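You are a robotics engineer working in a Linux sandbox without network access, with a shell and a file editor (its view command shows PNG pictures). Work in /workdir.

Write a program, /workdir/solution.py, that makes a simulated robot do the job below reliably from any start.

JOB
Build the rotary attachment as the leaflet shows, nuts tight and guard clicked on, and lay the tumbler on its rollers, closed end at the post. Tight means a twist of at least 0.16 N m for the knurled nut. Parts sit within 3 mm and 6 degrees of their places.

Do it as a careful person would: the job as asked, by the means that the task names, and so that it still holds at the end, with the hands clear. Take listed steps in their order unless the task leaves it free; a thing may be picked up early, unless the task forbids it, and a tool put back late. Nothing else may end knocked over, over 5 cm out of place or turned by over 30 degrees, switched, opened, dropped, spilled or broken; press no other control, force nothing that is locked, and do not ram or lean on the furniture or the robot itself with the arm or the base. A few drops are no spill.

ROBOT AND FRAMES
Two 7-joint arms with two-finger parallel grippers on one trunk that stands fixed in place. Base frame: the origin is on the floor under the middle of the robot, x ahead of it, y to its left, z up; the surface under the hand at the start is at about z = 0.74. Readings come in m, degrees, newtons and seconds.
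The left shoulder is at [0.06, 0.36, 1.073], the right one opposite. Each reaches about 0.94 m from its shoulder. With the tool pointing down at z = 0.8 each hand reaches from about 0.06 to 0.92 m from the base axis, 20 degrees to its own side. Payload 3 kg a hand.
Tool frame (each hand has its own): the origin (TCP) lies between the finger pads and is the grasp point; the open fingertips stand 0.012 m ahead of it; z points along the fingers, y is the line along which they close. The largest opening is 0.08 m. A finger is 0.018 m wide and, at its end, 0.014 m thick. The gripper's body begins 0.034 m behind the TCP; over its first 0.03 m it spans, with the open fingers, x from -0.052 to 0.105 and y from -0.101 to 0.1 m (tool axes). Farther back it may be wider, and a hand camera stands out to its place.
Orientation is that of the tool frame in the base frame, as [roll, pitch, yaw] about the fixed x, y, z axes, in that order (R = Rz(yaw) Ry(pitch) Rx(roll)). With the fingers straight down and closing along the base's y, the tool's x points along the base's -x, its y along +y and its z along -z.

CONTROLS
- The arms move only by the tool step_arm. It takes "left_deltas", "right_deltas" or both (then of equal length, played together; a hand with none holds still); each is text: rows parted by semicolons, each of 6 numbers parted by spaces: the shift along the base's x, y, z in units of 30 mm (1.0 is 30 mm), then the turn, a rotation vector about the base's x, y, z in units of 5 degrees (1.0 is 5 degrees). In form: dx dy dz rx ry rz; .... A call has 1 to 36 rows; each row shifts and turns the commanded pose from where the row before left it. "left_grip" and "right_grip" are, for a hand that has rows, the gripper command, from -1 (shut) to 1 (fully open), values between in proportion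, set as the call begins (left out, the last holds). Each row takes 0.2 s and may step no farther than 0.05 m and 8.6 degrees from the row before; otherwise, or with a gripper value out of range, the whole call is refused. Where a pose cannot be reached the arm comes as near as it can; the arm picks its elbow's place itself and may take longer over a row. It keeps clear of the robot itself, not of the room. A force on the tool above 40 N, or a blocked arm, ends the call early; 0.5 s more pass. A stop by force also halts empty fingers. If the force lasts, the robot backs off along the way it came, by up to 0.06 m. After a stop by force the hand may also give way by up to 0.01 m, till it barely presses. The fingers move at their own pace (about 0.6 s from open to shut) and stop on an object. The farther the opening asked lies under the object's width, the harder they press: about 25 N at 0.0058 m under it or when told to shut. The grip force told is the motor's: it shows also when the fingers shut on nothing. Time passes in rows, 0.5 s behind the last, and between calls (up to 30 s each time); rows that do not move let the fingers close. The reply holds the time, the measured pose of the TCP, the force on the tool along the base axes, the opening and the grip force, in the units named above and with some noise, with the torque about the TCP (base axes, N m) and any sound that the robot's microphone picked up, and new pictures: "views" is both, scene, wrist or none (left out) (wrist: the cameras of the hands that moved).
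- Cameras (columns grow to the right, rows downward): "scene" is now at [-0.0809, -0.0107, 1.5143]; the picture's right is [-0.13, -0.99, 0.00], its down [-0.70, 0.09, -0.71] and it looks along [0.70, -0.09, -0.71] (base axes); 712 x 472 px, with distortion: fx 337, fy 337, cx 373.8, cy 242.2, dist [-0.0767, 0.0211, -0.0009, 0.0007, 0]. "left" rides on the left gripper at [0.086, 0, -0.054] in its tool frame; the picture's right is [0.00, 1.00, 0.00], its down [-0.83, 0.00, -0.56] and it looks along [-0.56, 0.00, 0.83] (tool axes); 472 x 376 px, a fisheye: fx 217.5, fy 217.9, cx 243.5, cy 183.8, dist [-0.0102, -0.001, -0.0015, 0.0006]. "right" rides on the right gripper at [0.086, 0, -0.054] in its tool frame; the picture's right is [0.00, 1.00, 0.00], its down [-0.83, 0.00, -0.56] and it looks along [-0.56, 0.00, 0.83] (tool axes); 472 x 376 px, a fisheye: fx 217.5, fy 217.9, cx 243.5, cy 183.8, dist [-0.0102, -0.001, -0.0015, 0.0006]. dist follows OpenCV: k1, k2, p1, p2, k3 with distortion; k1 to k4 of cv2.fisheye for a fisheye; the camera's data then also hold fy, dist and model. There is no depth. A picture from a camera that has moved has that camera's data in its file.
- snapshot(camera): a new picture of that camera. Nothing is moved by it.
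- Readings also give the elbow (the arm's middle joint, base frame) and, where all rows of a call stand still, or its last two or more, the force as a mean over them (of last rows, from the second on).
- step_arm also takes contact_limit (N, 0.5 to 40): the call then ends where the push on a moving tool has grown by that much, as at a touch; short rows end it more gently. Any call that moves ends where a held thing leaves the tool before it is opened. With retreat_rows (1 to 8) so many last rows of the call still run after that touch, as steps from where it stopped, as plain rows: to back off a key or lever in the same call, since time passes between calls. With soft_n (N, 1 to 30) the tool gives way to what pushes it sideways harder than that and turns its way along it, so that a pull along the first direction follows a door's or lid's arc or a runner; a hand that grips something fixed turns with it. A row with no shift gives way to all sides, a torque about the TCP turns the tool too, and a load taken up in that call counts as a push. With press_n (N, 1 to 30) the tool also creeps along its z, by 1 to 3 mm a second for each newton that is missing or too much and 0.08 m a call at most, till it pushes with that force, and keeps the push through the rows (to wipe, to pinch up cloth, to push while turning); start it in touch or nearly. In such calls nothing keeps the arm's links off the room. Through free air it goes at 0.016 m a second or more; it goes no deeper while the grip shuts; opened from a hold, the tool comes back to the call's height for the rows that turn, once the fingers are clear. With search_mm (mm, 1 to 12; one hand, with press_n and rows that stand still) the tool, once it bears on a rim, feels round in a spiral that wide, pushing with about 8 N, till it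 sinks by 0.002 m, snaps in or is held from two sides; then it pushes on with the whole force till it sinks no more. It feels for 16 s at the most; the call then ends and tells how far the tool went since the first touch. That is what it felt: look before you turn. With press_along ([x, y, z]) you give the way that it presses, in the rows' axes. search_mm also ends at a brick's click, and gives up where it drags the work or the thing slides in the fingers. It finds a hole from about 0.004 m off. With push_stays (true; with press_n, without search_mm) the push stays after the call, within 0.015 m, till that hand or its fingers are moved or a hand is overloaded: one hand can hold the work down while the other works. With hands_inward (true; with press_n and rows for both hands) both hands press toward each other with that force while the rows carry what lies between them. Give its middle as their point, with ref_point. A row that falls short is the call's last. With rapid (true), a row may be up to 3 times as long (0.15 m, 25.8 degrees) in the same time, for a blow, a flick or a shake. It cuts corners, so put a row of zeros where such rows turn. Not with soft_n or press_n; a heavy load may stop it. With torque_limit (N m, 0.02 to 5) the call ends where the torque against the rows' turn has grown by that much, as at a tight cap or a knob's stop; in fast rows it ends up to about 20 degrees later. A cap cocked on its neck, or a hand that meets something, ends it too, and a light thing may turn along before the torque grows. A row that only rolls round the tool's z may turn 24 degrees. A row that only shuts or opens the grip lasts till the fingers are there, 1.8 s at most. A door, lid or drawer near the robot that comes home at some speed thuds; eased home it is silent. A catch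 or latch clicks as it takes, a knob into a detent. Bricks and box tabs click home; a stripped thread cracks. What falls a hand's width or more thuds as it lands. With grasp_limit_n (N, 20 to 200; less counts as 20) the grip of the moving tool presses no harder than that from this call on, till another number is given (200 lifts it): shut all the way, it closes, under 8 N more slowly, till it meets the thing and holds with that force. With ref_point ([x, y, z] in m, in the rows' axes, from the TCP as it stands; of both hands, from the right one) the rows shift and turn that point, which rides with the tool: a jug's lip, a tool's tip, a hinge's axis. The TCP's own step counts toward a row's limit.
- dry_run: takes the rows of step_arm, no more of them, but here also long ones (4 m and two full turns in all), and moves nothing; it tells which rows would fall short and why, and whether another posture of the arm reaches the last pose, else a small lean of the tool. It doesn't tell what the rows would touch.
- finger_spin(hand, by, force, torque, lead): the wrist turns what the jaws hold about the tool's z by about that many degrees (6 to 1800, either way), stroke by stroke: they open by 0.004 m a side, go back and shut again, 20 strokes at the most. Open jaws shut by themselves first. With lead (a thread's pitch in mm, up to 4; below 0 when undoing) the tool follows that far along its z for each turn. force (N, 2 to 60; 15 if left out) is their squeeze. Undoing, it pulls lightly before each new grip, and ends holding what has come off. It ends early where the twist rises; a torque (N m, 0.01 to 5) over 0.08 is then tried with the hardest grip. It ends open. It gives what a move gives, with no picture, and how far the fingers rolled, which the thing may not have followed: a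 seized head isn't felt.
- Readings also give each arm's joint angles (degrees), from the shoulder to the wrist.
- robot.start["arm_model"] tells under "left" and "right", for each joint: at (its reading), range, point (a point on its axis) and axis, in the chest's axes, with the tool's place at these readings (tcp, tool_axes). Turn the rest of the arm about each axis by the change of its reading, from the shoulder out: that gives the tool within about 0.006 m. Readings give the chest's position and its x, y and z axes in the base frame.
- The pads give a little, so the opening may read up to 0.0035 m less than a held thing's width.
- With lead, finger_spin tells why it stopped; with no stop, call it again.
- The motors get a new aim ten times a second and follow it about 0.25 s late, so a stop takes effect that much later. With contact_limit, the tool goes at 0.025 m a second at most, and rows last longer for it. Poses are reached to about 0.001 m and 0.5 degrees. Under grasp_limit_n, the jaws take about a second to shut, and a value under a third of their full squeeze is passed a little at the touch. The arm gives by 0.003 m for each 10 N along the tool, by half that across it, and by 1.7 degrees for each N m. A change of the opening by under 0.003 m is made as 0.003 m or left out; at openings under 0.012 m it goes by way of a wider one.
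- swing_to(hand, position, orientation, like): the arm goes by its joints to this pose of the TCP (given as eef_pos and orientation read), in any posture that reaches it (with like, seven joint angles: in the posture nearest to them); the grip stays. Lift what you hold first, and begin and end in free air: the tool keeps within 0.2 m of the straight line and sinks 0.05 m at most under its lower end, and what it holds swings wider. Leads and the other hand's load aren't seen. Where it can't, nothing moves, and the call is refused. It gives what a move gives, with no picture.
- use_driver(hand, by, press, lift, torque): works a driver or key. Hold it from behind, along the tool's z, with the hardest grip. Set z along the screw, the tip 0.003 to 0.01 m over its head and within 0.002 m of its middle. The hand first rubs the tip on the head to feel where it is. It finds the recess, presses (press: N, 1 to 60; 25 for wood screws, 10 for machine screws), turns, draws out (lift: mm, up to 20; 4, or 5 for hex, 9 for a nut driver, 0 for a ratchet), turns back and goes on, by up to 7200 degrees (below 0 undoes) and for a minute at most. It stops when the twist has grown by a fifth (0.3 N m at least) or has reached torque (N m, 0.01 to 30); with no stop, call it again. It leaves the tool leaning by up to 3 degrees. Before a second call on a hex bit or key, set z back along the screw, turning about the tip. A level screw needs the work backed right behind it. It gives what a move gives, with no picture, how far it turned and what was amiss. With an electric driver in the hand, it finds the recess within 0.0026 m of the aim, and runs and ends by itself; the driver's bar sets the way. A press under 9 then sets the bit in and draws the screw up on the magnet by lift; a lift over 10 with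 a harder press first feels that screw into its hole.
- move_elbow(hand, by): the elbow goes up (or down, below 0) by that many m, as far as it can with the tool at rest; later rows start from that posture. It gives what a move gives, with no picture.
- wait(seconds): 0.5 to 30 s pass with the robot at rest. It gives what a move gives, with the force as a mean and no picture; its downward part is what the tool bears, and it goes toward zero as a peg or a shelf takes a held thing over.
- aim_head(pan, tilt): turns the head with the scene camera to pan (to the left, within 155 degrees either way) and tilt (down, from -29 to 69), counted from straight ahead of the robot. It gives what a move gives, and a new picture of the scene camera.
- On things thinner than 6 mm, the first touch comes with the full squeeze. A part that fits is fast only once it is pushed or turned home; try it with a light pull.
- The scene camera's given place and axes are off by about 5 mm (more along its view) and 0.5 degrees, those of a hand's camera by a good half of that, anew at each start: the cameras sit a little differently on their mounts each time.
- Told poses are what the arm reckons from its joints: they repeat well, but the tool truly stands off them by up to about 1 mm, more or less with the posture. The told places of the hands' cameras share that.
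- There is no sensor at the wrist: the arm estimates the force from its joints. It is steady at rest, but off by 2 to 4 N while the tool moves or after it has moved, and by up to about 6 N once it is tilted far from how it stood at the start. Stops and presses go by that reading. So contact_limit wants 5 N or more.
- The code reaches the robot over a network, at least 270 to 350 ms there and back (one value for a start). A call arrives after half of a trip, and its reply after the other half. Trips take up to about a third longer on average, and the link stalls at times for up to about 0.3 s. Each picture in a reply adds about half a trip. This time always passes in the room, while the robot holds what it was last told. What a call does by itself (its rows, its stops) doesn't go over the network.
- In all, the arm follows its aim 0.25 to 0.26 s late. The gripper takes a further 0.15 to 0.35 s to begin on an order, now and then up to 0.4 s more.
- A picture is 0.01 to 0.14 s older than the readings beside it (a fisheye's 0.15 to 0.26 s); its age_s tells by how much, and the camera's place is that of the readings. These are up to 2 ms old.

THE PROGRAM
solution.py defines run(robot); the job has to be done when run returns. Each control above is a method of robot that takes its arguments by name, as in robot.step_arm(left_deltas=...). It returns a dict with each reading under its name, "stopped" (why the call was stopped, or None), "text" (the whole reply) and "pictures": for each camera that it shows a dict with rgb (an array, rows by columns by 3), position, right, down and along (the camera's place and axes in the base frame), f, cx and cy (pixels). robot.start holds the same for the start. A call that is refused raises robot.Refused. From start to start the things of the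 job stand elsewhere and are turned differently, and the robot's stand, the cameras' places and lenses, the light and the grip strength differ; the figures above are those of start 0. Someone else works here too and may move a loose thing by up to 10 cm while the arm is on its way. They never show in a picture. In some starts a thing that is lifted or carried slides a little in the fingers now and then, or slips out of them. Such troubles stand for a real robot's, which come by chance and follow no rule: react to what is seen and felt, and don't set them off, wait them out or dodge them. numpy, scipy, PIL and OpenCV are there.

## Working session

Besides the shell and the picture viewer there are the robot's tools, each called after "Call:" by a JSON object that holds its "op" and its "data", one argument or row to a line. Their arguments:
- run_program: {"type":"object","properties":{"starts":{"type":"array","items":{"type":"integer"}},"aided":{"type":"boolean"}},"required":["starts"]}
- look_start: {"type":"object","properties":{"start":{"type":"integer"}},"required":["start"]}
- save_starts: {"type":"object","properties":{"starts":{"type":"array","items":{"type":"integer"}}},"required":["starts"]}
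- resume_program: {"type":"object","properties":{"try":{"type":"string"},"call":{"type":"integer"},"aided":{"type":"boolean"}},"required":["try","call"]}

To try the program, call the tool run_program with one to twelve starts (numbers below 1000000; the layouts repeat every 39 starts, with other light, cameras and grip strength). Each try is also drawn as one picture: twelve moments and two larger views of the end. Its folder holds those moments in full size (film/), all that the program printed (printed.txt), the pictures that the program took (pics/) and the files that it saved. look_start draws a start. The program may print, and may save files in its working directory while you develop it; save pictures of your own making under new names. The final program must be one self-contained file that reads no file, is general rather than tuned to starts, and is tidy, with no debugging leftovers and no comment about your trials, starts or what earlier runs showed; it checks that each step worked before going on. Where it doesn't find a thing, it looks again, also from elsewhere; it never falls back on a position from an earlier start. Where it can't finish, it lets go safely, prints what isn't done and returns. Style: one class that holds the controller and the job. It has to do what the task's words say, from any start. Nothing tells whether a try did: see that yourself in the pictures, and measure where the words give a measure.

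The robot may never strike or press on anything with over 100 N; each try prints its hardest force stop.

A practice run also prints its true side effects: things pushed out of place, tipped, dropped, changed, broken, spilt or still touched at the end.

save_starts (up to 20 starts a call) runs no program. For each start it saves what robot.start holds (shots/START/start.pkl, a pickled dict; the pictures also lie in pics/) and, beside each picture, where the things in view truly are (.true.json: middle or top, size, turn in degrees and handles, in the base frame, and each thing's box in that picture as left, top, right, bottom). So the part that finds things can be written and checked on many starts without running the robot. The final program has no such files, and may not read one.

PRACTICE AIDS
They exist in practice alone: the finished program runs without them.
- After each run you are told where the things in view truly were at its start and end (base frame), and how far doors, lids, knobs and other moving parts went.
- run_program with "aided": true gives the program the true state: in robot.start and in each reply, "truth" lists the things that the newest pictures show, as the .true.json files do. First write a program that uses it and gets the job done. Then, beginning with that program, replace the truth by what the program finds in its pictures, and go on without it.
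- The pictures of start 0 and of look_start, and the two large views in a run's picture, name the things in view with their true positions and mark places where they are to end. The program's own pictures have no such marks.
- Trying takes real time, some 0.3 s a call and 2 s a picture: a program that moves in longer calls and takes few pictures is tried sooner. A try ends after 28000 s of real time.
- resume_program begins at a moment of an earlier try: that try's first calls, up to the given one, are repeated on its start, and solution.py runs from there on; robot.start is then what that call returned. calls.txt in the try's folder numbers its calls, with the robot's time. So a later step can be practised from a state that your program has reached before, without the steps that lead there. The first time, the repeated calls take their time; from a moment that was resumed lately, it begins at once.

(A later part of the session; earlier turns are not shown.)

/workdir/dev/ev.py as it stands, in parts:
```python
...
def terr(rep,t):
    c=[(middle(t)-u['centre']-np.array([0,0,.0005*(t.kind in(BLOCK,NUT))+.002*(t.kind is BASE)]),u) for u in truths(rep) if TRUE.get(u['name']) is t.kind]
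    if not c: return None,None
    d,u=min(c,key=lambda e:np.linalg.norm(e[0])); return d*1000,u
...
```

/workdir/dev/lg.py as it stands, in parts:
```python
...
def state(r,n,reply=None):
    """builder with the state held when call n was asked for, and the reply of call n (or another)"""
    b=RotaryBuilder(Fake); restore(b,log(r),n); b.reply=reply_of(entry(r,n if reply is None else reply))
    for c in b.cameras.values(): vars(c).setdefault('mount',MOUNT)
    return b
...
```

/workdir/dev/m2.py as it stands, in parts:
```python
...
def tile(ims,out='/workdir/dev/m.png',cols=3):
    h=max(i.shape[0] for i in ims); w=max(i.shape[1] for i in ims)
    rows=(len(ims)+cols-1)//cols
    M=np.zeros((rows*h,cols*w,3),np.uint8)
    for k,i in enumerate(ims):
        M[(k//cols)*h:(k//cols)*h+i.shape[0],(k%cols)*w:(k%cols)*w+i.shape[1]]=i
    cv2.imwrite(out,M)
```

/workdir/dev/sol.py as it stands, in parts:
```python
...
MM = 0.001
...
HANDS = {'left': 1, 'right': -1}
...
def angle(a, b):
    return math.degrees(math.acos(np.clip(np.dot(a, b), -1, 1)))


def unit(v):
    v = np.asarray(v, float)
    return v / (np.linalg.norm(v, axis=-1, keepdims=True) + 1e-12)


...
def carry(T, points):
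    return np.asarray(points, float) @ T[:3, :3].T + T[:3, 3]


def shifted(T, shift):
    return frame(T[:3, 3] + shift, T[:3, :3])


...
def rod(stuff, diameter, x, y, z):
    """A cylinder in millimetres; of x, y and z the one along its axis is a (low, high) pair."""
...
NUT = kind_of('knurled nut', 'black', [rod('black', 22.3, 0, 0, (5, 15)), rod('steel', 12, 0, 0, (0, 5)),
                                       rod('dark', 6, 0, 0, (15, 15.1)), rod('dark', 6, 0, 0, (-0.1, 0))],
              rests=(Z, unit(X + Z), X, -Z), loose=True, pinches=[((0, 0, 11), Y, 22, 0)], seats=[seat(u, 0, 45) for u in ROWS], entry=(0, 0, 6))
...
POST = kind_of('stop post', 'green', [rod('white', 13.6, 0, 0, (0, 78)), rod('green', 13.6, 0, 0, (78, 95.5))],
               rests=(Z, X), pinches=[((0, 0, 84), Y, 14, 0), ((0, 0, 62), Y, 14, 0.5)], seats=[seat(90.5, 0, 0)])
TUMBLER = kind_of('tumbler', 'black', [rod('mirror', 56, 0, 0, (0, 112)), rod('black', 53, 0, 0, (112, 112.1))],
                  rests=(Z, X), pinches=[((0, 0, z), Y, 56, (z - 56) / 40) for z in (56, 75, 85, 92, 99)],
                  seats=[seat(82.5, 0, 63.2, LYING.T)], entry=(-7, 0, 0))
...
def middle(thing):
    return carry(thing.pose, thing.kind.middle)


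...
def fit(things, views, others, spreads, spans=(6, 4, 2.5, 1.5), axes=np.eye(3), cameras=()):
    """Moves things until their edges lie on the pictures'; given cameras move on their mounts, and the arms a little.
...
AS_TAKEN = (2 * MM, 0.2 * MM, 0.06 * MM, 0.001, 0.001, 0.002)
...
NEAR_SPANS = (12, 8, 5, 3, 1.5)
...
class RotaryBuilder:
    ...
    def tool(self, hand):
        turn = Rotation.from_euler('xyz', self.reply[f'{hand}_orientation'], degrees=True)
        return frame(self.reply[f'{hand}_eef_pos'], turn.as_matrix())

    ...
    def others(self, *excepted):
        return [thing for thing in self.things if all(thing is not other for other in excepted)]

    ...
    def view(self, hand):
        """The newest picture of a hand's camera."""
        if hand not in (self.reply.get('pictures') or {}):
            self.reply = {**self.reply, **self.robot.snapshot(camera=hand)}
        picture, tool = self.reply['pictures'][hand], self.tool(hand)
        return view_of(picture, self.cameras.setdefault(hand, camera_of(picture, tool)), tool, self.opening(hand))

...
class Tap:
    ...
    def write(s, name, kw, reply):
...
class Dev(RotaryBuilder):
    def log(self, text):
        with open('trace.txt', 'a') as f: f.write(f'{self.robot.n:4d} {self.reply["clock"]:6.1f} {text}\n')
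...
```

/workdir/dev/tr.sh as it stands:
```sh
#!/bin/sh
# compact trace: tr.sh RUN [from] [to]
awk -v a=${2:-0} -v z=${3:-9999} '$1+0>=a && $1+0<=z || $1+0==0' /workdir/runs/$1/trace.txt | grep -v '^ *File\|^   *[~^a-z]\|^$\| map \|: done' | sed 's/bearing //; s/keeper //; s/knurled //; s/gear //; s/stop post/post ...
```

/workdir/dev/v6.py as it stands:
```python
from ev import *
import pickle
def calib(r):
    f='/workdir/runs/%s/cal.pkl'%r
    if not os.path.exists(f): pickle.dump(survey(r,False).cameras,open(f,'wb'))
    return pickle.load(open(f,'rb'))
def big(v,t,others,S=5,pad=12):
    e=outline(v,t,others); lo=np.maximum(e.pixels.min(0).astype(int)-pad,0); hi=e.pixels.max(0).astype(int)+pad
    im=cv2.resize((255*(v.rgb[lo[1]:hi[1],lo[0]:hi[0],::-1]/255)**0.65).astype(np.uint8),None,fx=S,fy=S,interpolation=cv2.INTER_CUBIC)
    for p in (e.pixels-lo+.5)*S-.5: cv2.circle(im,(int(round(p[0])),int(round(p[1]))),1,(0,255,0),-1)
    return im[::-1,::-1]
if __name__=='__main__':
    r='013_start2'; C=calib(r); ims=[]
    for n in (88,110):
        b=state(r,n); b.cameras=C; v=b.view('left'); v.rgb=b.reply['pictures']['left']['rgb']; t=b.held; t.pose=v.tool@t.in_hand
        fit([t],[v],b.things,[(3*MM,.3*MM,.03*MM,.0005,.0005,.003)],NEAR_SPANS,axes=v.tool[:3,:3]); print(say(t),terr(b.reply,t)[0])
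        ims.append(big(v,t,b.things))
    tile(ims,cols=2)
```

```bash
cd /workdir; dev/tr.sh 016_start0 460 506; dev/tr.sh 016_start5 372 384; dev/tr.sh 016_start4 65 80; cd dev; python lg.py 016_start4 66 72 | cut -c1-220
```

```text
 460 1324.7 * press 36 [-2.0, 1.1, 18.0] [0.75, 0.0468, 0.8198] None
 461 1326.3 take post right final cost 0.5 leans [0, 0] tight 0
 463 1335.6 confirm(moved 1.4) post q0.79 [595 -112 793] err [-0.2 -1.8 -0.3] yaw 59.9/0.0 t 0.0/0
 467 1344.4 held(slid [4.9 -0.1 -2.8] 2.1) post q0.71 [761 -128 847] err [-1.4 -6. 1.8] yaw 78.6/18.0 t 1.9/1
 467 1344.4 base(True moved [0.5 1. ] 0.30) base q0.82 [756 -32 778] err [1.1 -0.7 1.9] yaw -86.5/-86.0 t 0.0/0
 468 1346.1 held(slid [0. -0. -0.] 0.0) post q0.68 [762 -123 844] err [-0.4 -6.7 1.9] yaw 78.7/18.0 t 0.2/2
 468 1346.1 base(True moved [0.3 0.2] 0.12) base q0.80 [756 -31 778] err [1.4 -0.4 2.3] yaw -86.3/-86.0 t 0.1/0
 470 1349.7 * the post is held up 24 mm above its place
 473 1357.7 * the post is held up 24 mm above its place
 476 1365.7 * the post is held up 23 mm above its place
 479 1373.6 * the post is held up 23 mm above its place
 484 1384.5 held(slid [5.8 -0. -2.2] 7.1) post q0.71 [761 -128 848] err [-0.9 -7. 2.5] yaw 78.7/18.0 t 7.0/6
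 484 1384.5 base(True moved [-0.4 -0.3] 0.06) base q0.80 [756 -32 778] err [1. -0.8 2.3] yaw -86.4/-86.0 t 0.1/0
 485 1387.3 held(slid [0.1 0. -0. ] 0.0) post q0.63 [761 -122 846] err [-0.8 -7.4 1.6] yaw 78.7/19.0 t 0.3/0
 485 1387.3 base(True moved [-0.1 -0.3] 0.01) base q0.75 [756 -32 778] err [0.9 -1.1 1.9] yaw -86.4/-86.0 t 0.1/0
 487 1390.8 * the post is held up 25 mm above its place
 490 1398.8 * the post is held up 24 mm above its place
 493 1406.8 * the post is held up 24 mm above its place
 496 1414.9 * the post is held up 24 mm above its place
 500 1424.5 * the post does not go in
 504 1432.1 * the post is not where it was; looking for it
 506 1440.0 confirm(moved 1.8) post q0.16 [593 -111 793] err [-13. -38.4 40.7] yaw 59.9/-32.0 t 0.0/90
 506 1440.0 * no hand has room for the post
 ENTRY = lambda b: b.build()
RuntimeError: the post could not be mounted
 372 1168.0 take post left final cost 0.3 leans [0, 0] tight 0
 373 1172.2 confirm(moved 2.8) post q0.83 [596 41 793] err [1.2 0.7 -0.3] yaw -150.2/0.0 t 0.0/0
 377 1182.5 held(slid [0.2 0.1 -0. ] 0.0) post q0.67 [743 61 844] err [-0.3 1.6 -0.1] yaw -90.9/59.0 t 0.3/0
 377 1182.5 base(True moved [0.4 2.2] 0.17) base q0.74 [744 153 778] err [-0.9 1.3 1.9] yaw -90.9/-91.0 t 0.0/0
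 381 1190.3 base(True moved [0.1 -0.2] 0.05) base q0.72 [744 153 778] err [-0.8 1.1 2. ] yaw -90.9/-91.0 t 0.0/0
 381 1190.3 sits(True off 0.8) post q0.63 [742 63 802] err [-0.6 1.1 0.1] yaw -90.9/59.0 t 0.8/0
 381 1190.3 take tumbler left final cost 0.1 leans [3, 7] tight 0
 382 1195.5 * the tumbler is not where it was; looking for it
 ENTRY = lambda b: b.build()
RuntimeError: the tumbler could not be mounted
 65 206.0 base(True moved [-0.1 0.2] 0.04) base q0.68 [787 112 779] err [1.1 0.1 3.2] yaw -96.2/-96.0 t 0.0/0
 65 206.0 sits(True off 0.7) block q0.61 [750 -3 773] err [0.8 0.1 1.5] yaw -96.1/-96.0 t 0.3/0
 65 206.0 take motor left final cost 4.8 leans [15, 15] tight 1
 66 215.3 confirm(moved 3.2) motor q0.65 [903 405 763] err [0.1 -0.5 0.1] yaw -14.9/-15.0 t 0.0/0
 71 229.3 STOP stopped in row 7 (left hand): the held thing left the tool; the commanded pose is now the measured one
 71 231.3 * the motor slipped out of the fingers
 74 247.1 take motor left hop cost 6.9 leans [11, 23, 0] tight 0
 75 254.6 * the motor is not where it was; looking for it
 77 264.6 confirm(moved 11.2) motor q0.44 [845 283 778] err [2.2 8.8 6.5] yaw 149.5/151.0 t 0.0/13
 77 264.6 take motor left final cost 4.3 leans [6, 7] tight 0
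 79 276.6 * the motor is not where it was; looking for it
 ENTRY = lambda b: b.build()
RuntimeError: the motor could not be mounted
66 215.3 l take>take>travel 18 [145.  413.7  -7.9  -1.3  -7.4  -7.3] {'left_grip': 0.16, 'views': 'wrist'} -> [894.6 410.5 829.1] F [-0.6, -0.9, 1.5] w46.8  
67 216.8 l take>take>move 2 [ -1.2  -2.7 -21.8  -0.1  -0.   -1.4] {} -> [893.7 407.8 808.5] F [-0.6, -0.7, 1.6] w46.8  
68 219.3 l take>take>move 8 [ -0.    0.  -33.2   0.   -0.    0. ] {'contact_limit': 9} -> [893.2 408.  775.2] F [-2.3, -0.3, 2.1] w46.8  
69 221.3 l take>take>grip 1 [0. 0. 0. 0. 0. 0.] {'left_grip': -1.0} -> [893.2 408.  775.3] F [-3.1, -0.6, 1.6] w42.0  
70 229.3 l mount>insert>travel 36 [ -61.3 -118.8  115.1  -36.1   34.1  176.6] {} -> [832.6 288.6 890.3] F [-0.5, 0.3, -1.1] w42.0  
71 231.3 l mount>insert>travel 25 [-32.7 -62.9 -78.8  -5.8  27.2  93.5] {'views': 'wrist'} -> [817.7 261.7 891. ] F [1.9, -0.4, -0.3] w31.9 stopped in row 7 (left hand): the held thing left the tool; the comman 
72 233.9 l hunt>look_at>travel 8 [-76.   -6.5  27.1  13.3  -1.8 -30.1] {'left_grip': 1.0, 'views': 'wrist'} -> [742.1 254.8 918.1] F [0.8, 0.5, 2.2] w80.1  
```

```bash
cd /workdir/dev; cat > v7.py <<'E'
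from v6 import *
ims=[]
for r,n in (('016_start0',467),('016_start2',362),('016_start5',377)):
    b=state(r,n); h=b.working; v=b.view(h); v.rgb=b.reply['pictures'][h]['rgb']; t=b.held; t.pose=v.tool@t.in_hand
    print(r,np.round(t.in_hand[:3,3]*1000,1),terr(b.reply,t)[0])
    ims.append(big(v,t,b.things,4,25))
    fit([t],[v],b.others(t),[AS_TAKEN],NEAR_SPANS,v.tool[:3,:3]@t.axes); print(say(t),terr(b.reply,t)[0])
    ims.append(big(v,t,b.things,4,25))
tile(ims,cols=6)
E
python v7.py
```

```text
016_start0 [ 0.5  0.  87.6] [-0.51 -1.22 -0.97]
stop post     [ 761.4 -123.   844. ] yaw   78.6 tilt   0.3 q 0.61 n 149 [-0.57 -0.98 -0.96]
016_start2 [10.6  0.  86.5] [-3.18 -0.57  0.24]
stop post     [788.5 -37.6 844.2] yaw   23.6 tilt   0.2 q 0.57 n 111 [-3.5  -0.55  0.24]
016_start5 [ 0.4  0.  86.6] [-0.46  1.43 -0.06]
stop post     [742.7  60.6 843.9] yaw  -90.9 tilt   0.3 q 0.67 n 143 [-0.35  1.64 -0.06]
```

View /workdir/dev/m.png

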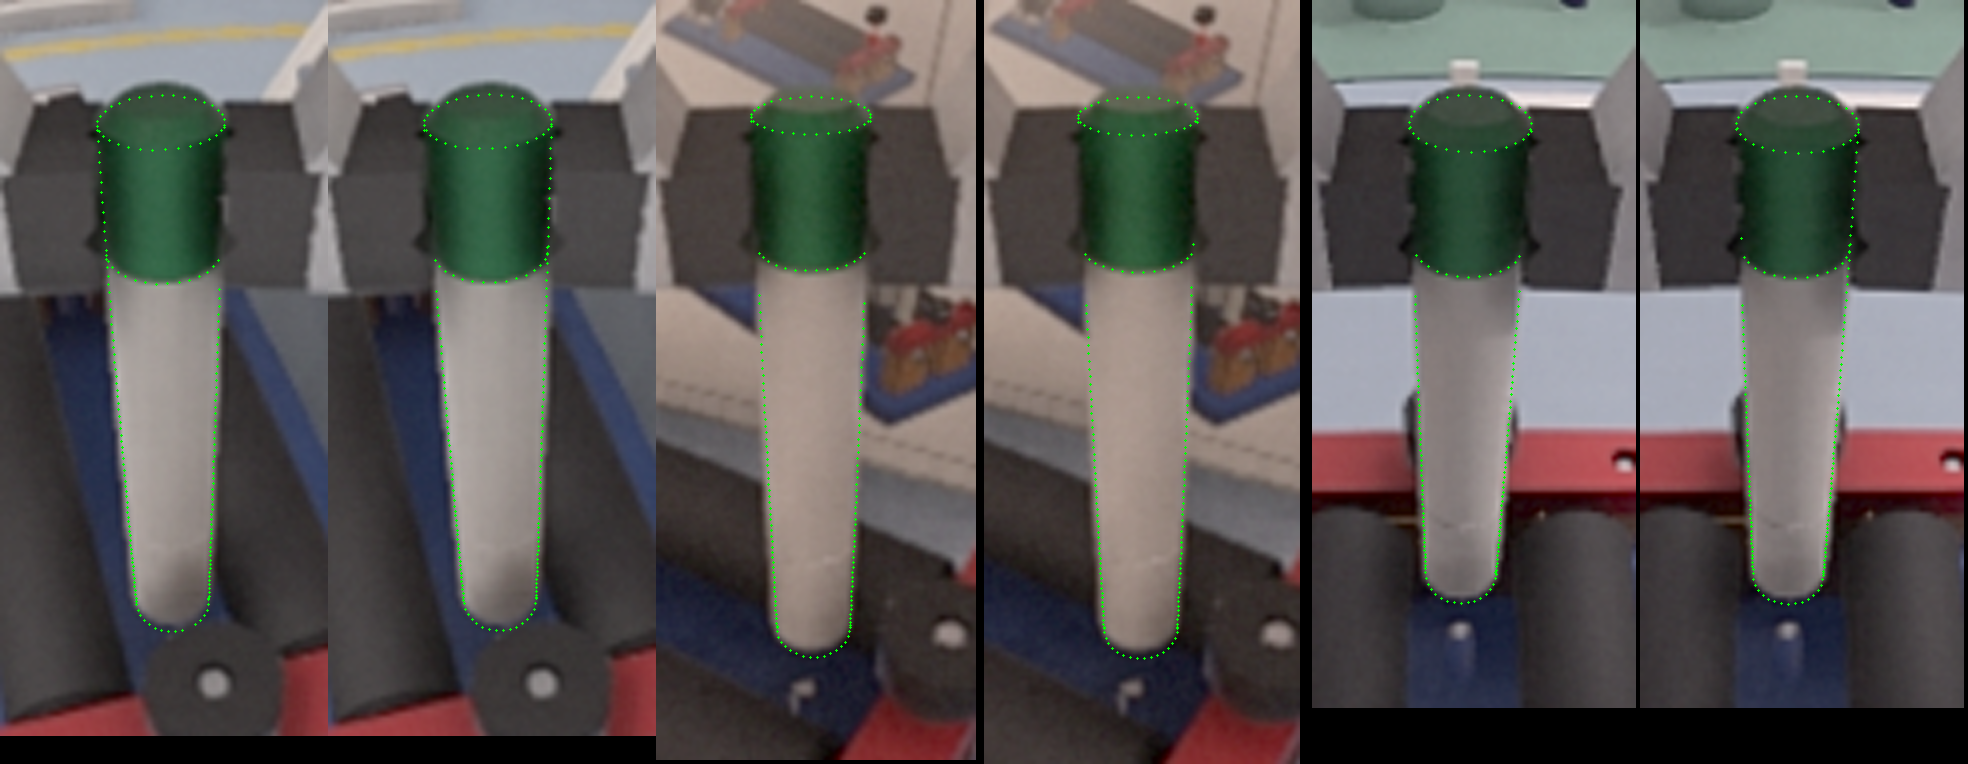

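```bash
cd /workdir/dev; cat > dims.py <<'E'
from v6 import *
import copy
RUNS=['016_start0','016_start2','016_start4','016_start5']
def cases(kind,runs=RUNS):
    out=[]
    for r in runs:
        L=log(r)
        for e in L[1:-1]:
            for h in (e['reply'].get('pictures') or {}):
                if h not in HANDS: continue
                st=e['stack']; tag='pick' if st.endswith('take>travel') else 'held' if st.endswith('insert>travel') else 'put' if st.endswith('let_go>move') else None
                if not tag: continue
                b=state(r,e['n']); tool=b.tool(h)
                if tag=='held': t=b.held
                else:
                    b2=state(r,e['n']+1,e['n']); t=min([t for t in b2.things if t.kind.seats],key=lambda t:np.linalg.norm(middle(t)-carry(tool,(0,0,.06)))); b=b2
                if t.kind is not kind: continue
                v=b.view(h); v.rgb=b.reply['pictures'][h]['rgb']; v.name='%s %d'%(r[-1],e['n'])
                if tag=='held': t.pose=v.tool@t.in_hand
                d,u=terr(b.reply,t)
                if d is None or np.linalg.norm(d)>6: continue
                if abs(angle(t.pose[:3,2],Z)-u['tilt'])>8: continue
                pose=shifted(t.pose,-d*MM)
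                out.append(Record(tag=tag,v=v,pose=pose,centre=carry(pose,kind.middle),others=[o for o in b.others(t) if np.linalg.norm(middle(o)-middle(t))<.2],u=u))
    return out
def score(kind,C,show=False,free=False):
    Q=[];D=[]
    for c in C:
        t=Record(kind=kind,pose=c.pose)
        fit([t],[c.v],c.others,[(2*MM,2*MM,4*MM if free else .3*MM,.003,.003,.02)],(5,3,1.5)); Q.append(t.quality); D.append((t.pose[:3,3]-c.pose[:3,3])*1000@np.array([unit(c.v.tool[:3,0]*[1,1,0]),unit(c.v.tool[:3,1]*[1,1,0]),Z]).T); c.fit=t
        if show: print('  ',c.v.name,c.tag,'q%.2f'%t.quality,D[-1],c.u['tilt'])
    return np.mean(Q),np.array(D)
def tune(make,p,C,steps=(1,.5,.25)):
    p=dict(p); best=score(make(**p),C)[0]; print('start',round(best,3))
    for s in steps:
        for k in p:
            for sg in (1,-1):
                moved_=False
                while True:
                    q=dict(p); q[k]+=sg*s; sc=score(make(**q),C)[0]
                    if sc>best+2e-4: best,p,moved_=sc,q,True
                    else: break
                if moved_: break
        print(s,round(best,3),p)
    return p
def K(shape,like): return Record(**{**vars(like),'shape':shape})
if __name__=='__main__':
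    w=sys.argv[1]
    if w=='post':
        C=cases(POST); make=lambda d,dc,lo,cap,top: K([rod('white',d,0,0,(lo,cap)),rod('green',dc,0,0,(cap,top))],POST); p=dict(d=13.6,dc=13.6,lo=0,cap=78,top=95.5)
    if w=='nut':
        C=cases(NUT); make=lambda d,dh,lo,mid,top,hole: K([rod('black',d,0,0,(mid,top)),rod('steel',dh,0,0,(lo,mid)),rod('dark',hole,0,0,(top,top+.1)),rod('dark',hole,0,0,(lo-.1,lo))],NUT); p=dict(d=22.3,dh=12,lo=0,mid=5,top=15,hole=6)
    print(len(C)); print(score(make(**p),C,True,True)[1].mean(0))
    p=tune(make,p,C); print(score(make(**p),C,True,True)[1].mean(0)); score(make(**p),C)
    tile([big(c.v,c.fit,c.others,4,12) for c in C[:14]],cols=7); os.rename('m.png','m_%s.png'%w)
E
(timeout 560 python dims.py post > o1.txt 2>&1 &) ; timeout 560 python dims.py nut > o2.txt 2>&1; sleep 5; cat o1.txt o2.txt
```

```text
13
   0 287 put q0.71 [-0.58 -0.01  0.1 ] 0
   0 463 pick q0.78 [ 0.98 -0.67 -1.2 ] 0
   0 467 held q0.70 [4.72 0.24 1.82] 1
   0 484 held q0.58 [ 4.72 -0.41  4.05] 6
   0 508 put q0.65 [ 0.57 -0.29 -2.42] 90
   0 510 put q0.66 [ 0.83 -0.45 -2.68] 90
   2 235 pick q0.78 [-0.34 -0.43  0.4 ] 0
   2 358 pick q0.83 [ 0.57  0.56 -2.34] 0
   2 362 held q0.58 [ 1.59  1.3  -0.79] 1
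   2 366 put q0.64 [ 1.49  0.47 -1.82] 0
   5 373 pick q0.84 [ 0.61  0.   -1.42] 0
   5 377 held q0.68 [ 2.14 -0.27  0.45] 0
   5 381 put q0.64 [ 1.68 -0.62  0.9 ] 0
[ 1.46 -0.04 -0.38]
start 0.685
1 0.69 {'d': 13.6, 'dc': 13.6, 'lo': 2, 'cap': 78, 'top': 95.5}
0.5 0.69 {'d': 13.6, 'dc': 13.6, 'lo': 1.5, 'cap': 78, 'top': 95.5}
0.25 0.69 {'d': 13.6, 'dc': 13.6, 'lo': 1.5, 'cap': 78, 'top': 95.5}
   0 287 put q0.71 [-0.59 -0.01  0.06] 0
   0 463 pick q0.79 [ 0.89 -0.67 -1.29] 0
   0 467 held q0.69 [4.67 0.23 1.78] 1
   0 484 held q0.58 [ 4.83 -0.42  4.13] 6
   0 508 put q0.64 [ 0.53 -0.31 -2.4 ] 90
   0 510 put q0.66 [ 0.91 -0.36 -2.62] 90
   2 235 pick q0.78 [-0.33 -0.43  0.37] 0
   2 358 pick q0.83 [ 0.54  0.57 -2.38] 0
   2 362 held q0.60 [ 2.71  1.26 -0.2 ] 1
   2 366 put q0.65 [ 1.43  0.47 -1.86] 0
   5 373 pick q0.84 [ 0.63  0.01 -1.39] 0
   5 377 held q0.71 [ 2.48 -0.29  0.7 ] 0
   5 381 put q0.65 [ 1.8  -0.63  1.01] 0
[ 1.58 -0.04 -0.31]
39
   0 125 pick q0.85 [-0.68  1.25 -1.39] 0
   0 129 held q0.77 [ 0.51  0.37 -0.07] 0
   0 133 put q0.77 [-0.51  0.58 -1.35] 0
   0 279 put q0.71 [-1.38 -0.55 -2.5 ] 0
   0 280 pick q0.82 [-0.65 -0.9  -1.79] 90
   0 291 pick q0.84 [-0.77 -0.23 -2.01] 0
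   0 292 pick q0.84 [-0.77 -0.37 -1.72] 0
   0 296 held q0.63 [ 0.1  -0.05  0.04] 0
   0 303 put q0.68 [-0.64 -0.35 -1.71] 0
   0 436 put q0.67 [ 0.1  -0.62 -0.93] 0
   0 512 put q0.59 [ 0.57 -1.    0.49] 0
   0 514 put q0.58 [ 0.72 -0.83 -0.15] 0
   0 516 put q0.50 [ 0.69 -0.73 -0.14] 0
   0 518 put q0.48 [ 0.81 -1.05  0.19] 0
   0 520 put q0.49 [ 0.49 -0.71  0.17] 0
   0 522 put q0.42 [ 0.66 -0.68 -0.  ] 0
   0 524 put q0.40 [ 0.38 -1.03  0.59] 0
   0 526 put q0.43 [ 0.11 -0.09 -0.03] 0
   2 108 pick q0.86 [-1.02  0.04 -3.16] 0
   2 112 held q0.83 [ 0.48 -0.33  0.16] 1
   2 116 put q0.73 [-2.1  -0.22 -2.06] 0
   2 233 put q0.70 [-1.1   0.49 -2.87] 0
   2 243 put q0.84 [-1.17  0.23 -2.26] 0
   2 245 pick q0.82 [-0.4   0.78 -3.  ] 0
   2 249 held q0.70 [ 0.05 -0.09  0.07] 2
   2 259 put q0.63 [ 0.83  1.24 -0.62] 0
   2 330 put q0.71 [-1.14 -0.99 -2.64] 0
   2 341 put q0.56 [-0.01 -0.02 -1.52] 0
   5 112 pick q0.85 [-0.68  0.54 -0.72] 0
   5 116 held q0.72 [ 1.28 -0.28 -0.08] 0
   5 123 put q0.75 [-0.93  0.13 -1.88] 0
   5 239 put q0.71 [-0.46  0.04 -2.42] 0
   5 240 pick q0.83 [ 0.12 -0.16 -0.83] 0
   5 244 held q0.83 [ 0.66 -0.52 -0.08] 0
   5 251 put q0.83 [-1.02 -0.12 -1.67] 0
   5 347 put q0.71 [-1.21  0.47 -3.19] 0
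   5 357 put q0.65 [-0.4  -0.51 -1.17] 0
   5 404 put q0.61 [ 2.14 -0.01 -0.05] 0
   5 476 put q0.63 [ 2.36 -0.07 -0.13] 0
[-0.1  -0.16 -1.09]
start 0.675
1 0.693 {'d': 21.3, 'dh': 5, 'lo': 0, 'mid': 4, 'top': 15, 'hole': 6}
0.5 0.697 {'d': 21.3, 'dh': 5, 'lo': 0.5, 'mid': 4.5, 'top': 15, 'hole': 5.5}
0.25 0.703 {'d': 21.55, 'dh': 5, 'lo': 0.5, 'mid': 4.5, 'top': 15, 'hole': 5.75}
   0 125 pick q0.86 [0.6  1.22 0.48] 0
   0 129 held q0.83 [0.9  0.39 0.35] 0
   0 133 put q0.73 [-0.    0.61 -0.44] 0
   0 279 put q0.72 [-0.26 -0.57 -0.73] 0
   0 280 pick q0.84 [ 1.12 -0.84 -0.57] 90
   0 291 pick q0.85 [ 0.83 -0.29  0.16] 0
   0 292 pick q0.85 [ 0.66 -0.45  0.34] 0
   0 296 held q0.73 [ 0.42 -0.03  0.34] 0
   0 303 put q0.67 [-0.09 -0.21 -0.91] 0
   0 436 put q0.64 [ 0.74 -0.43  0.09] 0
   0 512 put q0.61 [ 0.72 -1.13  0.51] 0
   0 514 put q0.57 [ 0.83 -0.91  0.03] 0
   0 516 put q0.50 [ 0.78 -0.78 -0.16] 0
   0 518 put q0.49 [ 0.99 -1.25  0.21] 0
   0 520 put q0.48 [ 0.42 -0.65  0.21] 0
   0 522 put q0.36 [-0.02  0.18 -0.21] 0
   0 524 put q0.41 [ 0.41 -1.1   0.65] 0
   0 526 put q0.38 [ 0.19 -0.11 -0.08] 0
   2 108 pick q0.85 [ 0.2  -0.08 -0.97] 0
   2 112 held q0.84 [ 1.36 -0.38  1.03] 1
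   2 116 put q0.72 [-1.43 -0.45 -1.3 ] 0
   2 233 put q0.69 [-0.39  0.3  -1.63] 0
   2 243 put q0.85 [ 0.23  0.16 -0.19] 0
   2 245 pick q0.84 [ 1.12  0.81 -1.06] 0
   2 249 held q0.79 [-0.16 -0.18  0.21] 2
   2 259 put q0.62 [ 0.99  1.07 -0.51] 0
   2 330 put q0.71 [ 0.04 -0.97 -0.85] 0
   2 341 put q0.60 [ 0.25 -0.09 -1.26] 0
   5 112 pick q0.86 [0.75 0.51 1.03] 0
   5 116 held q0.83 [ 0.85 -0.1  -0.13] 0
   5 123 put q0.78 [-0.13  0.05 -0.96] 0
   5 239 put q0.70 [ 0.52  0.07 -0.74] 0
   5 240 pick q0.83 [ 1.57 -0.14  1.2 ] 0
   5 244 held q0.87 [ 1.15 -0.49  0.41] 0
   5 251 put q0.82 [ 0.36 -0.05  0.25] 0
   5 347 put q0.71 [ 0.28  0.52 -1.08] 0
   5 357 put q0.63 [-0.13 -0.29 -0.79] 0
   5 404 put q0.61 [ 2.   -0.07 -0.15] 0
   5 476 put q0.61 [ 2.04 -0.04 -0.12] 0
[ 0.53 -0.16 -0.19]
```

View /workdir/dev/m_nut.png

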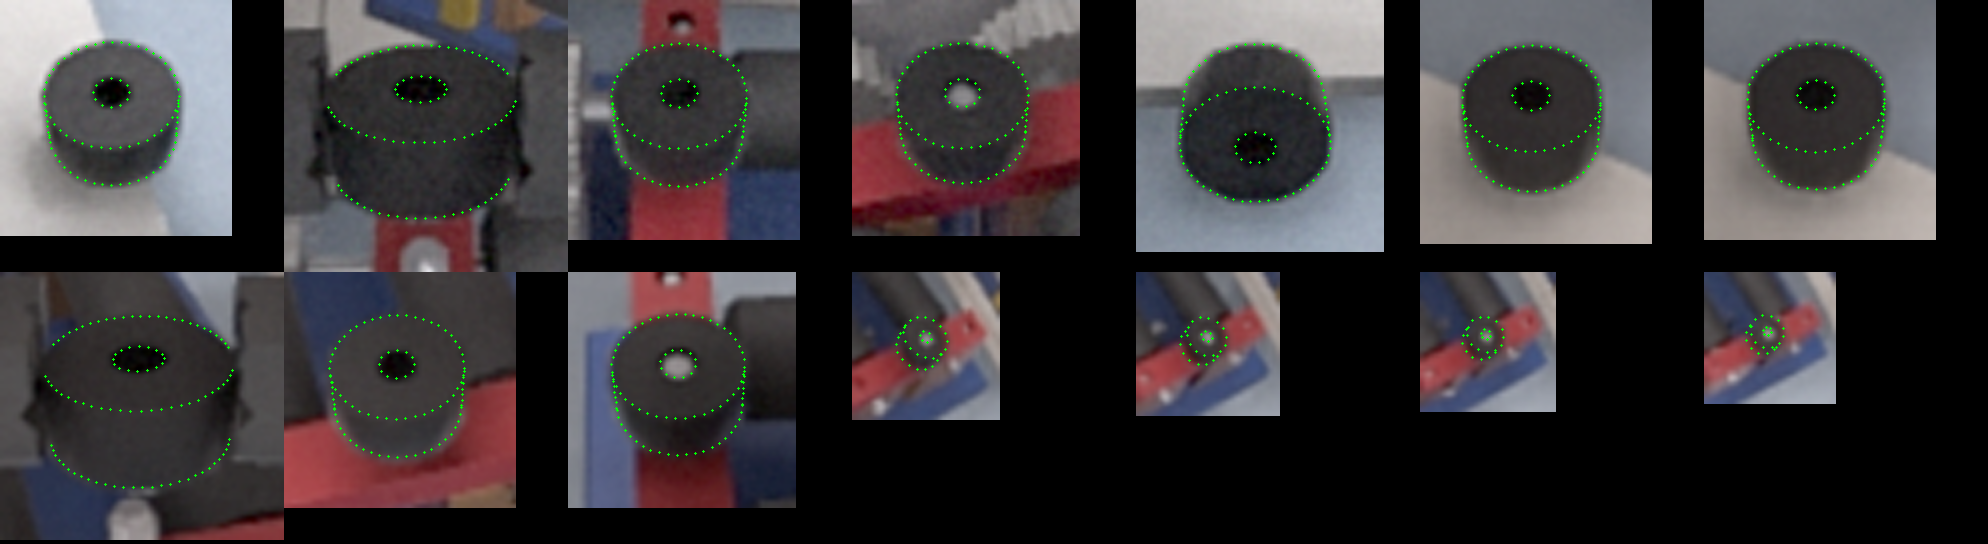

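View /workdir/dev/m_post.png

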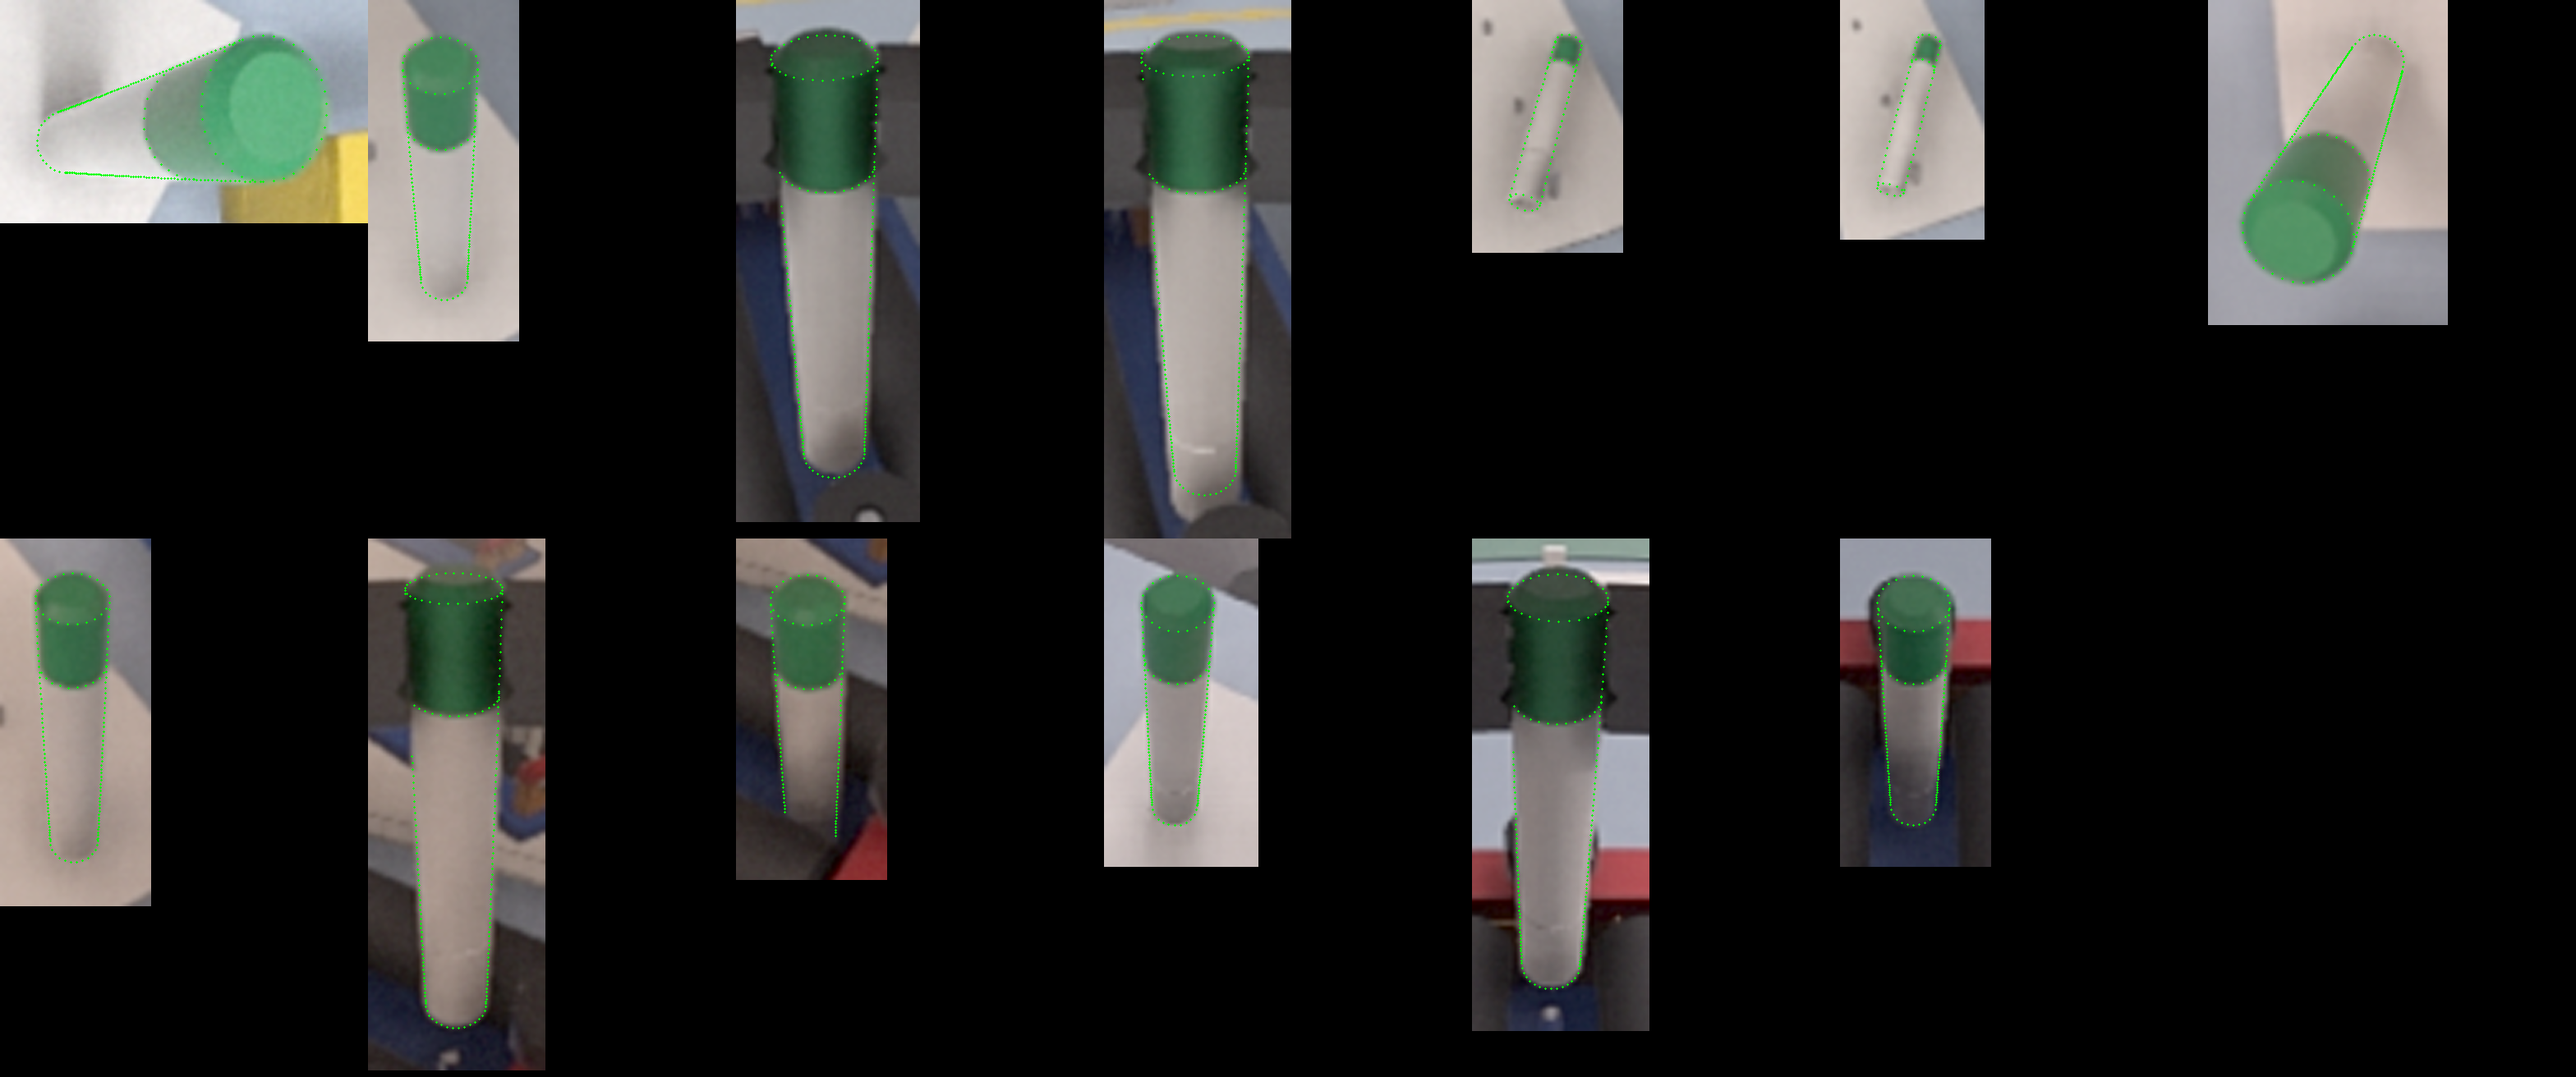

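```bash
cd /workdir/dev; python - <<'E'
import re
s=open('dims.py').read()
s=s.replace("""make=lambda d,dc,lo,cap,top: K([rod('white',d,0,0,(lo,cap)),rod('green',dc,0,0,(cap,top))],POST); p=dict(d=13.6,dc=13.6,lo=0,cap=78,top=95.5)""","""C=[c for c in C if c.v.name!='0 484']; make=lambda d,dc,lo,cap,sh,dt,top: K([rod('white',d,0,0,(lo,cap)),rod('green',dc,0,0,(cap,sh)),rod('green',dt,0,0,(sh,top))],POST); p=dict(d=13.8,dc=13.8,lo=1,cap=78,sh=94.5,dt=11,top=96.5)""")
s=s.replace("    print(len(C))","""    if w=='tumbler':
        C=cases(TUMBLER); make=lambda d,lo,top,dl: K([rod('mirror',d,0,0,(lo,top)),rod('black',dl,0,0,(top,top+.1))],TUMBLER); p=dict(d=56,lo=0,top=112,dl=53)
    print(len(C))""")
open('dims.py','w').write(s)
E
(timeout 560 python dims.py post > o1.txt 2>&1 &) ; timeout 560 python dims.py tumbler > o2.txt 2>&1; sleep 5; tail -17 o1.txt; cat o2.txt; for s in 0 4 5; do ./tr.sh 016_start$s | grep held.s | cut -c1-125 | awk -v s=$s '{print s,$0}' | head -19; done
```

```text
start 0.672
1 0.705 {'d': 13.8, 'dc': 13.8, 'lo': 2, 'cap': 78, 'sh': 95.5, 'dt': 12, 'top': 95.5}
0.5 0.713 {'d': 13.8, 'dc': 13.8, 'lo': 2, 'cap': 78, 'sh': 95.0, 'dt': 12.5, 'top': 95.5}
0.25 0.714 {'d': 13.8, 'dc': 13.8, 'lo': 2, 'cap': 78, 'sh': 95.0, 'dt': 12.75, 'top': 95.5}
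   0 287 put q0.70 [-0.57 -0.11  0.17] 0
   0 463 pick q0.78 [ 0.86 -0.67 -1.04] 0
   0 467 held q0.72 [4.04 0.25 1.42] 1
   0 508 put q0.64 [ 0.55 -0.33 -2.44] 90
   0 510 put q0.65 [ 0.89 -0.48 -2.53] 90
   2 235 pick q0.77 [-0.27 -0.37  0.48] 0
   2 358 pick q0.81 [ 0.82  0.57 -1.92] 0
   2 362 held q0.66 [3.09 1.19 0.12] 1
   2 366 put q0.67 [ 1.75  0.47 -1.2 ] 0
   5 373 pick q0.83 [ 0.46 -0.   -1.37] 0
   5 377 held q0.75 [ 2.03 -0.31  0.33] 0
   5 381 put q0.66 [ 1.82 -0.65  1.3 ] 0
[ 1.29 -0.04 -0.56]
8
   0 46 pick q0.63 [ 1.35 -0.4   1.13] 0
   0 53 put q0.63 [ 0.91 -0.05  1.44] 0
   2 368 pick q0.57 [ 1.68 -0.35 -0.32] 0
   2 373 held q0.77 [-1.14  0.55  1.49] 90
   2 378 put q0.84 [-0.77  0.26  3.04] 90
   4 32 pick q0.66 [ 1.17 -1.4   0.78] 0
   4 39 put q0.66 [ 0.96 -0.68  1.98] 0
   5 29 pick q0.65 [ 2.05 -0.32  1.28] 0
[ 0.78 -0.3   1.35]
start 0.64
1 0.682 {'d': 57, 'lo': -1, 'top': 112, 'dl': 54}
0.5 0.686 {'d': 57.5, 'lo': -0.5, 'top': 112, 'dl': 54}
0.25 0.687 {'d': 57.25, 'lo': -0.5, 'top': 112, 'dl': 53.75}
   0 46 pick q0.64 [-0.12 -0.42 -0.22] 0
   0 53 put q0.65 [-0.51 -0.13  0.21] 0
   2 368 pick q0.56 [-0.4  -0.23 -0.03] 0
   2 373 held q0.78 [-0.71  0.46 -0.62] 90
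   2 378 put q0.90 [-0.77  0.09  0.45] 90
   4 32 pick q0.67 [-0.13 -1.35 -0.51] 0
   4 39 put q0.66 [-0.45 -0.7   0.68] 0
   5 29 pick q0.65 [ 0.52 -0.42  0.07] 0
[-0.32 -0.34  0.  ]
0  14 62.0 held(slid [-1.3 0.1 0.2] 0.0) block q0.79 [779 25 838] err [0.2 0.8 0.4] yaw 93.4/93.0 t 0.1/0
0  23 89.2 held(slid [-2.3 0.1 0.3] 0.0) block q0.83 [731 22 838] err [-0.2 0.7 0.3] yaw 93.4/-87.0 t 0.2/0
0  41 140.0 held(slid [-0.4 -0. -0.1] 0.0) block q0.85 [788 -148 839] err [-0.3 -0.3 0.7] yaw 94.0/94.0 t 0.2/0
0  68 218.1 held(slid [-0.1 0.1 -0. ] 0.0) block q0.67 [739 -150 839] err [-0.4 -0.5 0.7] yaw -86.3/-86.0 t 0.2/0
0  79 254.7 held(slid [-1.1 0.1 -0. ] 0.0) motor q0.82 [751 72 798] err [0.5 0.4 -0. ] yaw -86.5/-87.0 t 0.1/0
0  89 285.7 held(slid [-0.5 0.1 -0. ] 0.1) roller q0.73 [782 -52 809] err [0.4 -1.1 0.1] yaw -177.7/-176.0 t 89.9/90
0  98 308.6 held(slid [-0.1 0.1 -0. ] 0.0) roller q0.66 [733 -57 810] err [0.1 -0.8 0.4] yaw -179.0/-176.0 t 89.8/90
0  107 329.7 held(slid [0. -0.1 -1.1] 0.1) bar q0.86 [753 22 827] err [-0.5 -0.5 1.1] yaw 93.2/-87.0 t 0.3/1
0  119 356.7 held(slid [0.6 -0. -1.3] 0.1) bar q0.85 [762 -149 827] err [-1.4 -0.4 1.8] yaw 93.6/-86.0 t 0.0/0
0  129 386.1 held(slid [-0.7 0. -0. ] 0.0) nut q0.76 [753 23 830] err [0.3 0.5 -0.1] yaw 3.2/56.0 t 0.2/0
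0  296 863.3 held(slid [-1.5 0. -0. ] 0.0) nut q0.63 [764 -148 828] err [0.4 1.7 -0.6] yaw 78.8/11.0 t 0.2/0
0  441 1292.5 held(slid [-0.4 -0.1 0.1] 0.1) guard q0.82 [751 49 827] err [-0.2 -0.9 -0. ] yaw 94.0/-86.0 t 0.1/0
0  467 1344.4 held(slid [4.9 -0.1 -2.8] 2.1) post q0.71 [761 -128 847] err [-1.4 -6. 1.8] yaw 78.6/18.0 t 1.9/1
0  468 1346.1 held(slid [0. -0. -0.] 0.0) post q0.68 [762 -123 844] err [-0.4 -6.7 1.9] yaw 78.7/18.0 t 0.2/2
0  484 1384.5 held(slid [5.8 -0. -2.2] 7.1) post q0.71 [761 -128 848] err [-0.9 -7. 2.5] yaw 78.7/18.0 t 7.0/6
0  485 1387.3 held(slid [0.1 0. -0. ] 0.0) post q0.63 [761 -122 846] err [-0.8 -7.4 1.6] yaw 78.7/19.0 t 0.3/0
4  14 67.2 held(slid [-1.1 0.1 0.1] 0.0) block q0.74 [820 162 839] err [0.2 -0.1 0.6] yaw 83.5/-96.0 t 0.1/0
4  26 102.0 held(slid [-0.1 0. 0. ] 0.0) block q0.74 [767 167 840] err [0.4 0.4 0.6] yaw 83.6/-96.0 t 0.5/1
4  45 152.8 held(slid [-1.4 0. 0.4] 0.0) block q0.72 [799 -9 839] err [0.5 -0.4 1.3] yaw 83.7/84.0 t 0.3/0
4  58 189.9 held(slid [-0.6 0. -0.1] 0.0) block q0.73 [748 -3 824] err [-0.4 -0.3 0.2] yaw -96.2/-96.0 t 0.1/0
5  14 63.3 held(slid [-0.3 0.1 -0. ] 0.0) block q0.82 [771 204 838] err [-0.2 -0.7 0.3] yaw 89.2/89.0 t 0.2/0
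5  23 84.1 held(slid [-0.4 0. 0. ] 0.0) block q0.81 [722 205 839] err [-0.1 0.1 0.4] yaw 89.1/-91.0 t 0.2/0
5  48 172.1 held(slid [-0.8 0. 0.1] 0.0) block q0.76 [768 32 839] err [0.1 -0.1 -0.2] yaw 88.8/89.0 t 0.3/1
5  57 196.2 held(slid [-0.3 0.1 -0. ] 0.0) block q0.78 [719 34 838] err [-0.5 -0.3 0.3] yaw 89.5/89.0 t 0.1/0
5  66 225.2 held(slid [0.3 -0.1 -0. ] 0.0) motor q0.66 [745 256 799] err [-0.6 -0.1 -0.2] yaw -90.7/-90.0 t 0.3/0
5  75 249.1 held(slid [-0.4 0.1 -1.2] 0.3) roller q0.73 [768 126 812] err [0.1 0.8 1.5] yaw 119.2/179.0 t 90.3/90
5  85 280.6 held(slid [0.1 -0. -2. ] 1.3) roller q0.71 [721 128 812] err [-0.5 -0.7 1.2] yaw 165.0/180.0 t 88.8/90
5  95 307.0 held(slid [1.8 -0. -1.6] 0.7) bar q0.88 [745 205 828] err [-1.8 -0.1 1.7] yaw 89.3/-91.0 t 0.5/0
5  107 333.8 held(slid [0.3 0.1 -1. ] 0.4) bar q0.90 [743 32 827] err [-0.9 -0.2 0.9] yaw 89.0/-91.0 t 0.3/0
5  116 357.9 held(slid [-1.1 0. 0.1] 0.0) nut q0.69 [746 205 829] err [-0. -0.3 -0.3] yaw -61.2/139.0 t 0.1/0
5  244 759.6 held(slid [-0.7 0. -0. ] 0.0) nut q0.81 [744 32 828] err [-0.4 -0.7 -0.4] yaw -75.5/-24.0 t 0.0/0
5  353 1139.2 held(slid [0.2 -0. -0. ] 0.0) guard q0.88 [744 232 826] err [-0.6 -0.3 0.4] yaw 88.7/89.0 t 0.4/0
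5  377 1182.5 held(slid [0.2 0.1 -0. ] 0.0) post q0.67 [743 61 844] err [-0.3 1.6 -0.1] yaw -90.9/59.0 t 0.3/0
```

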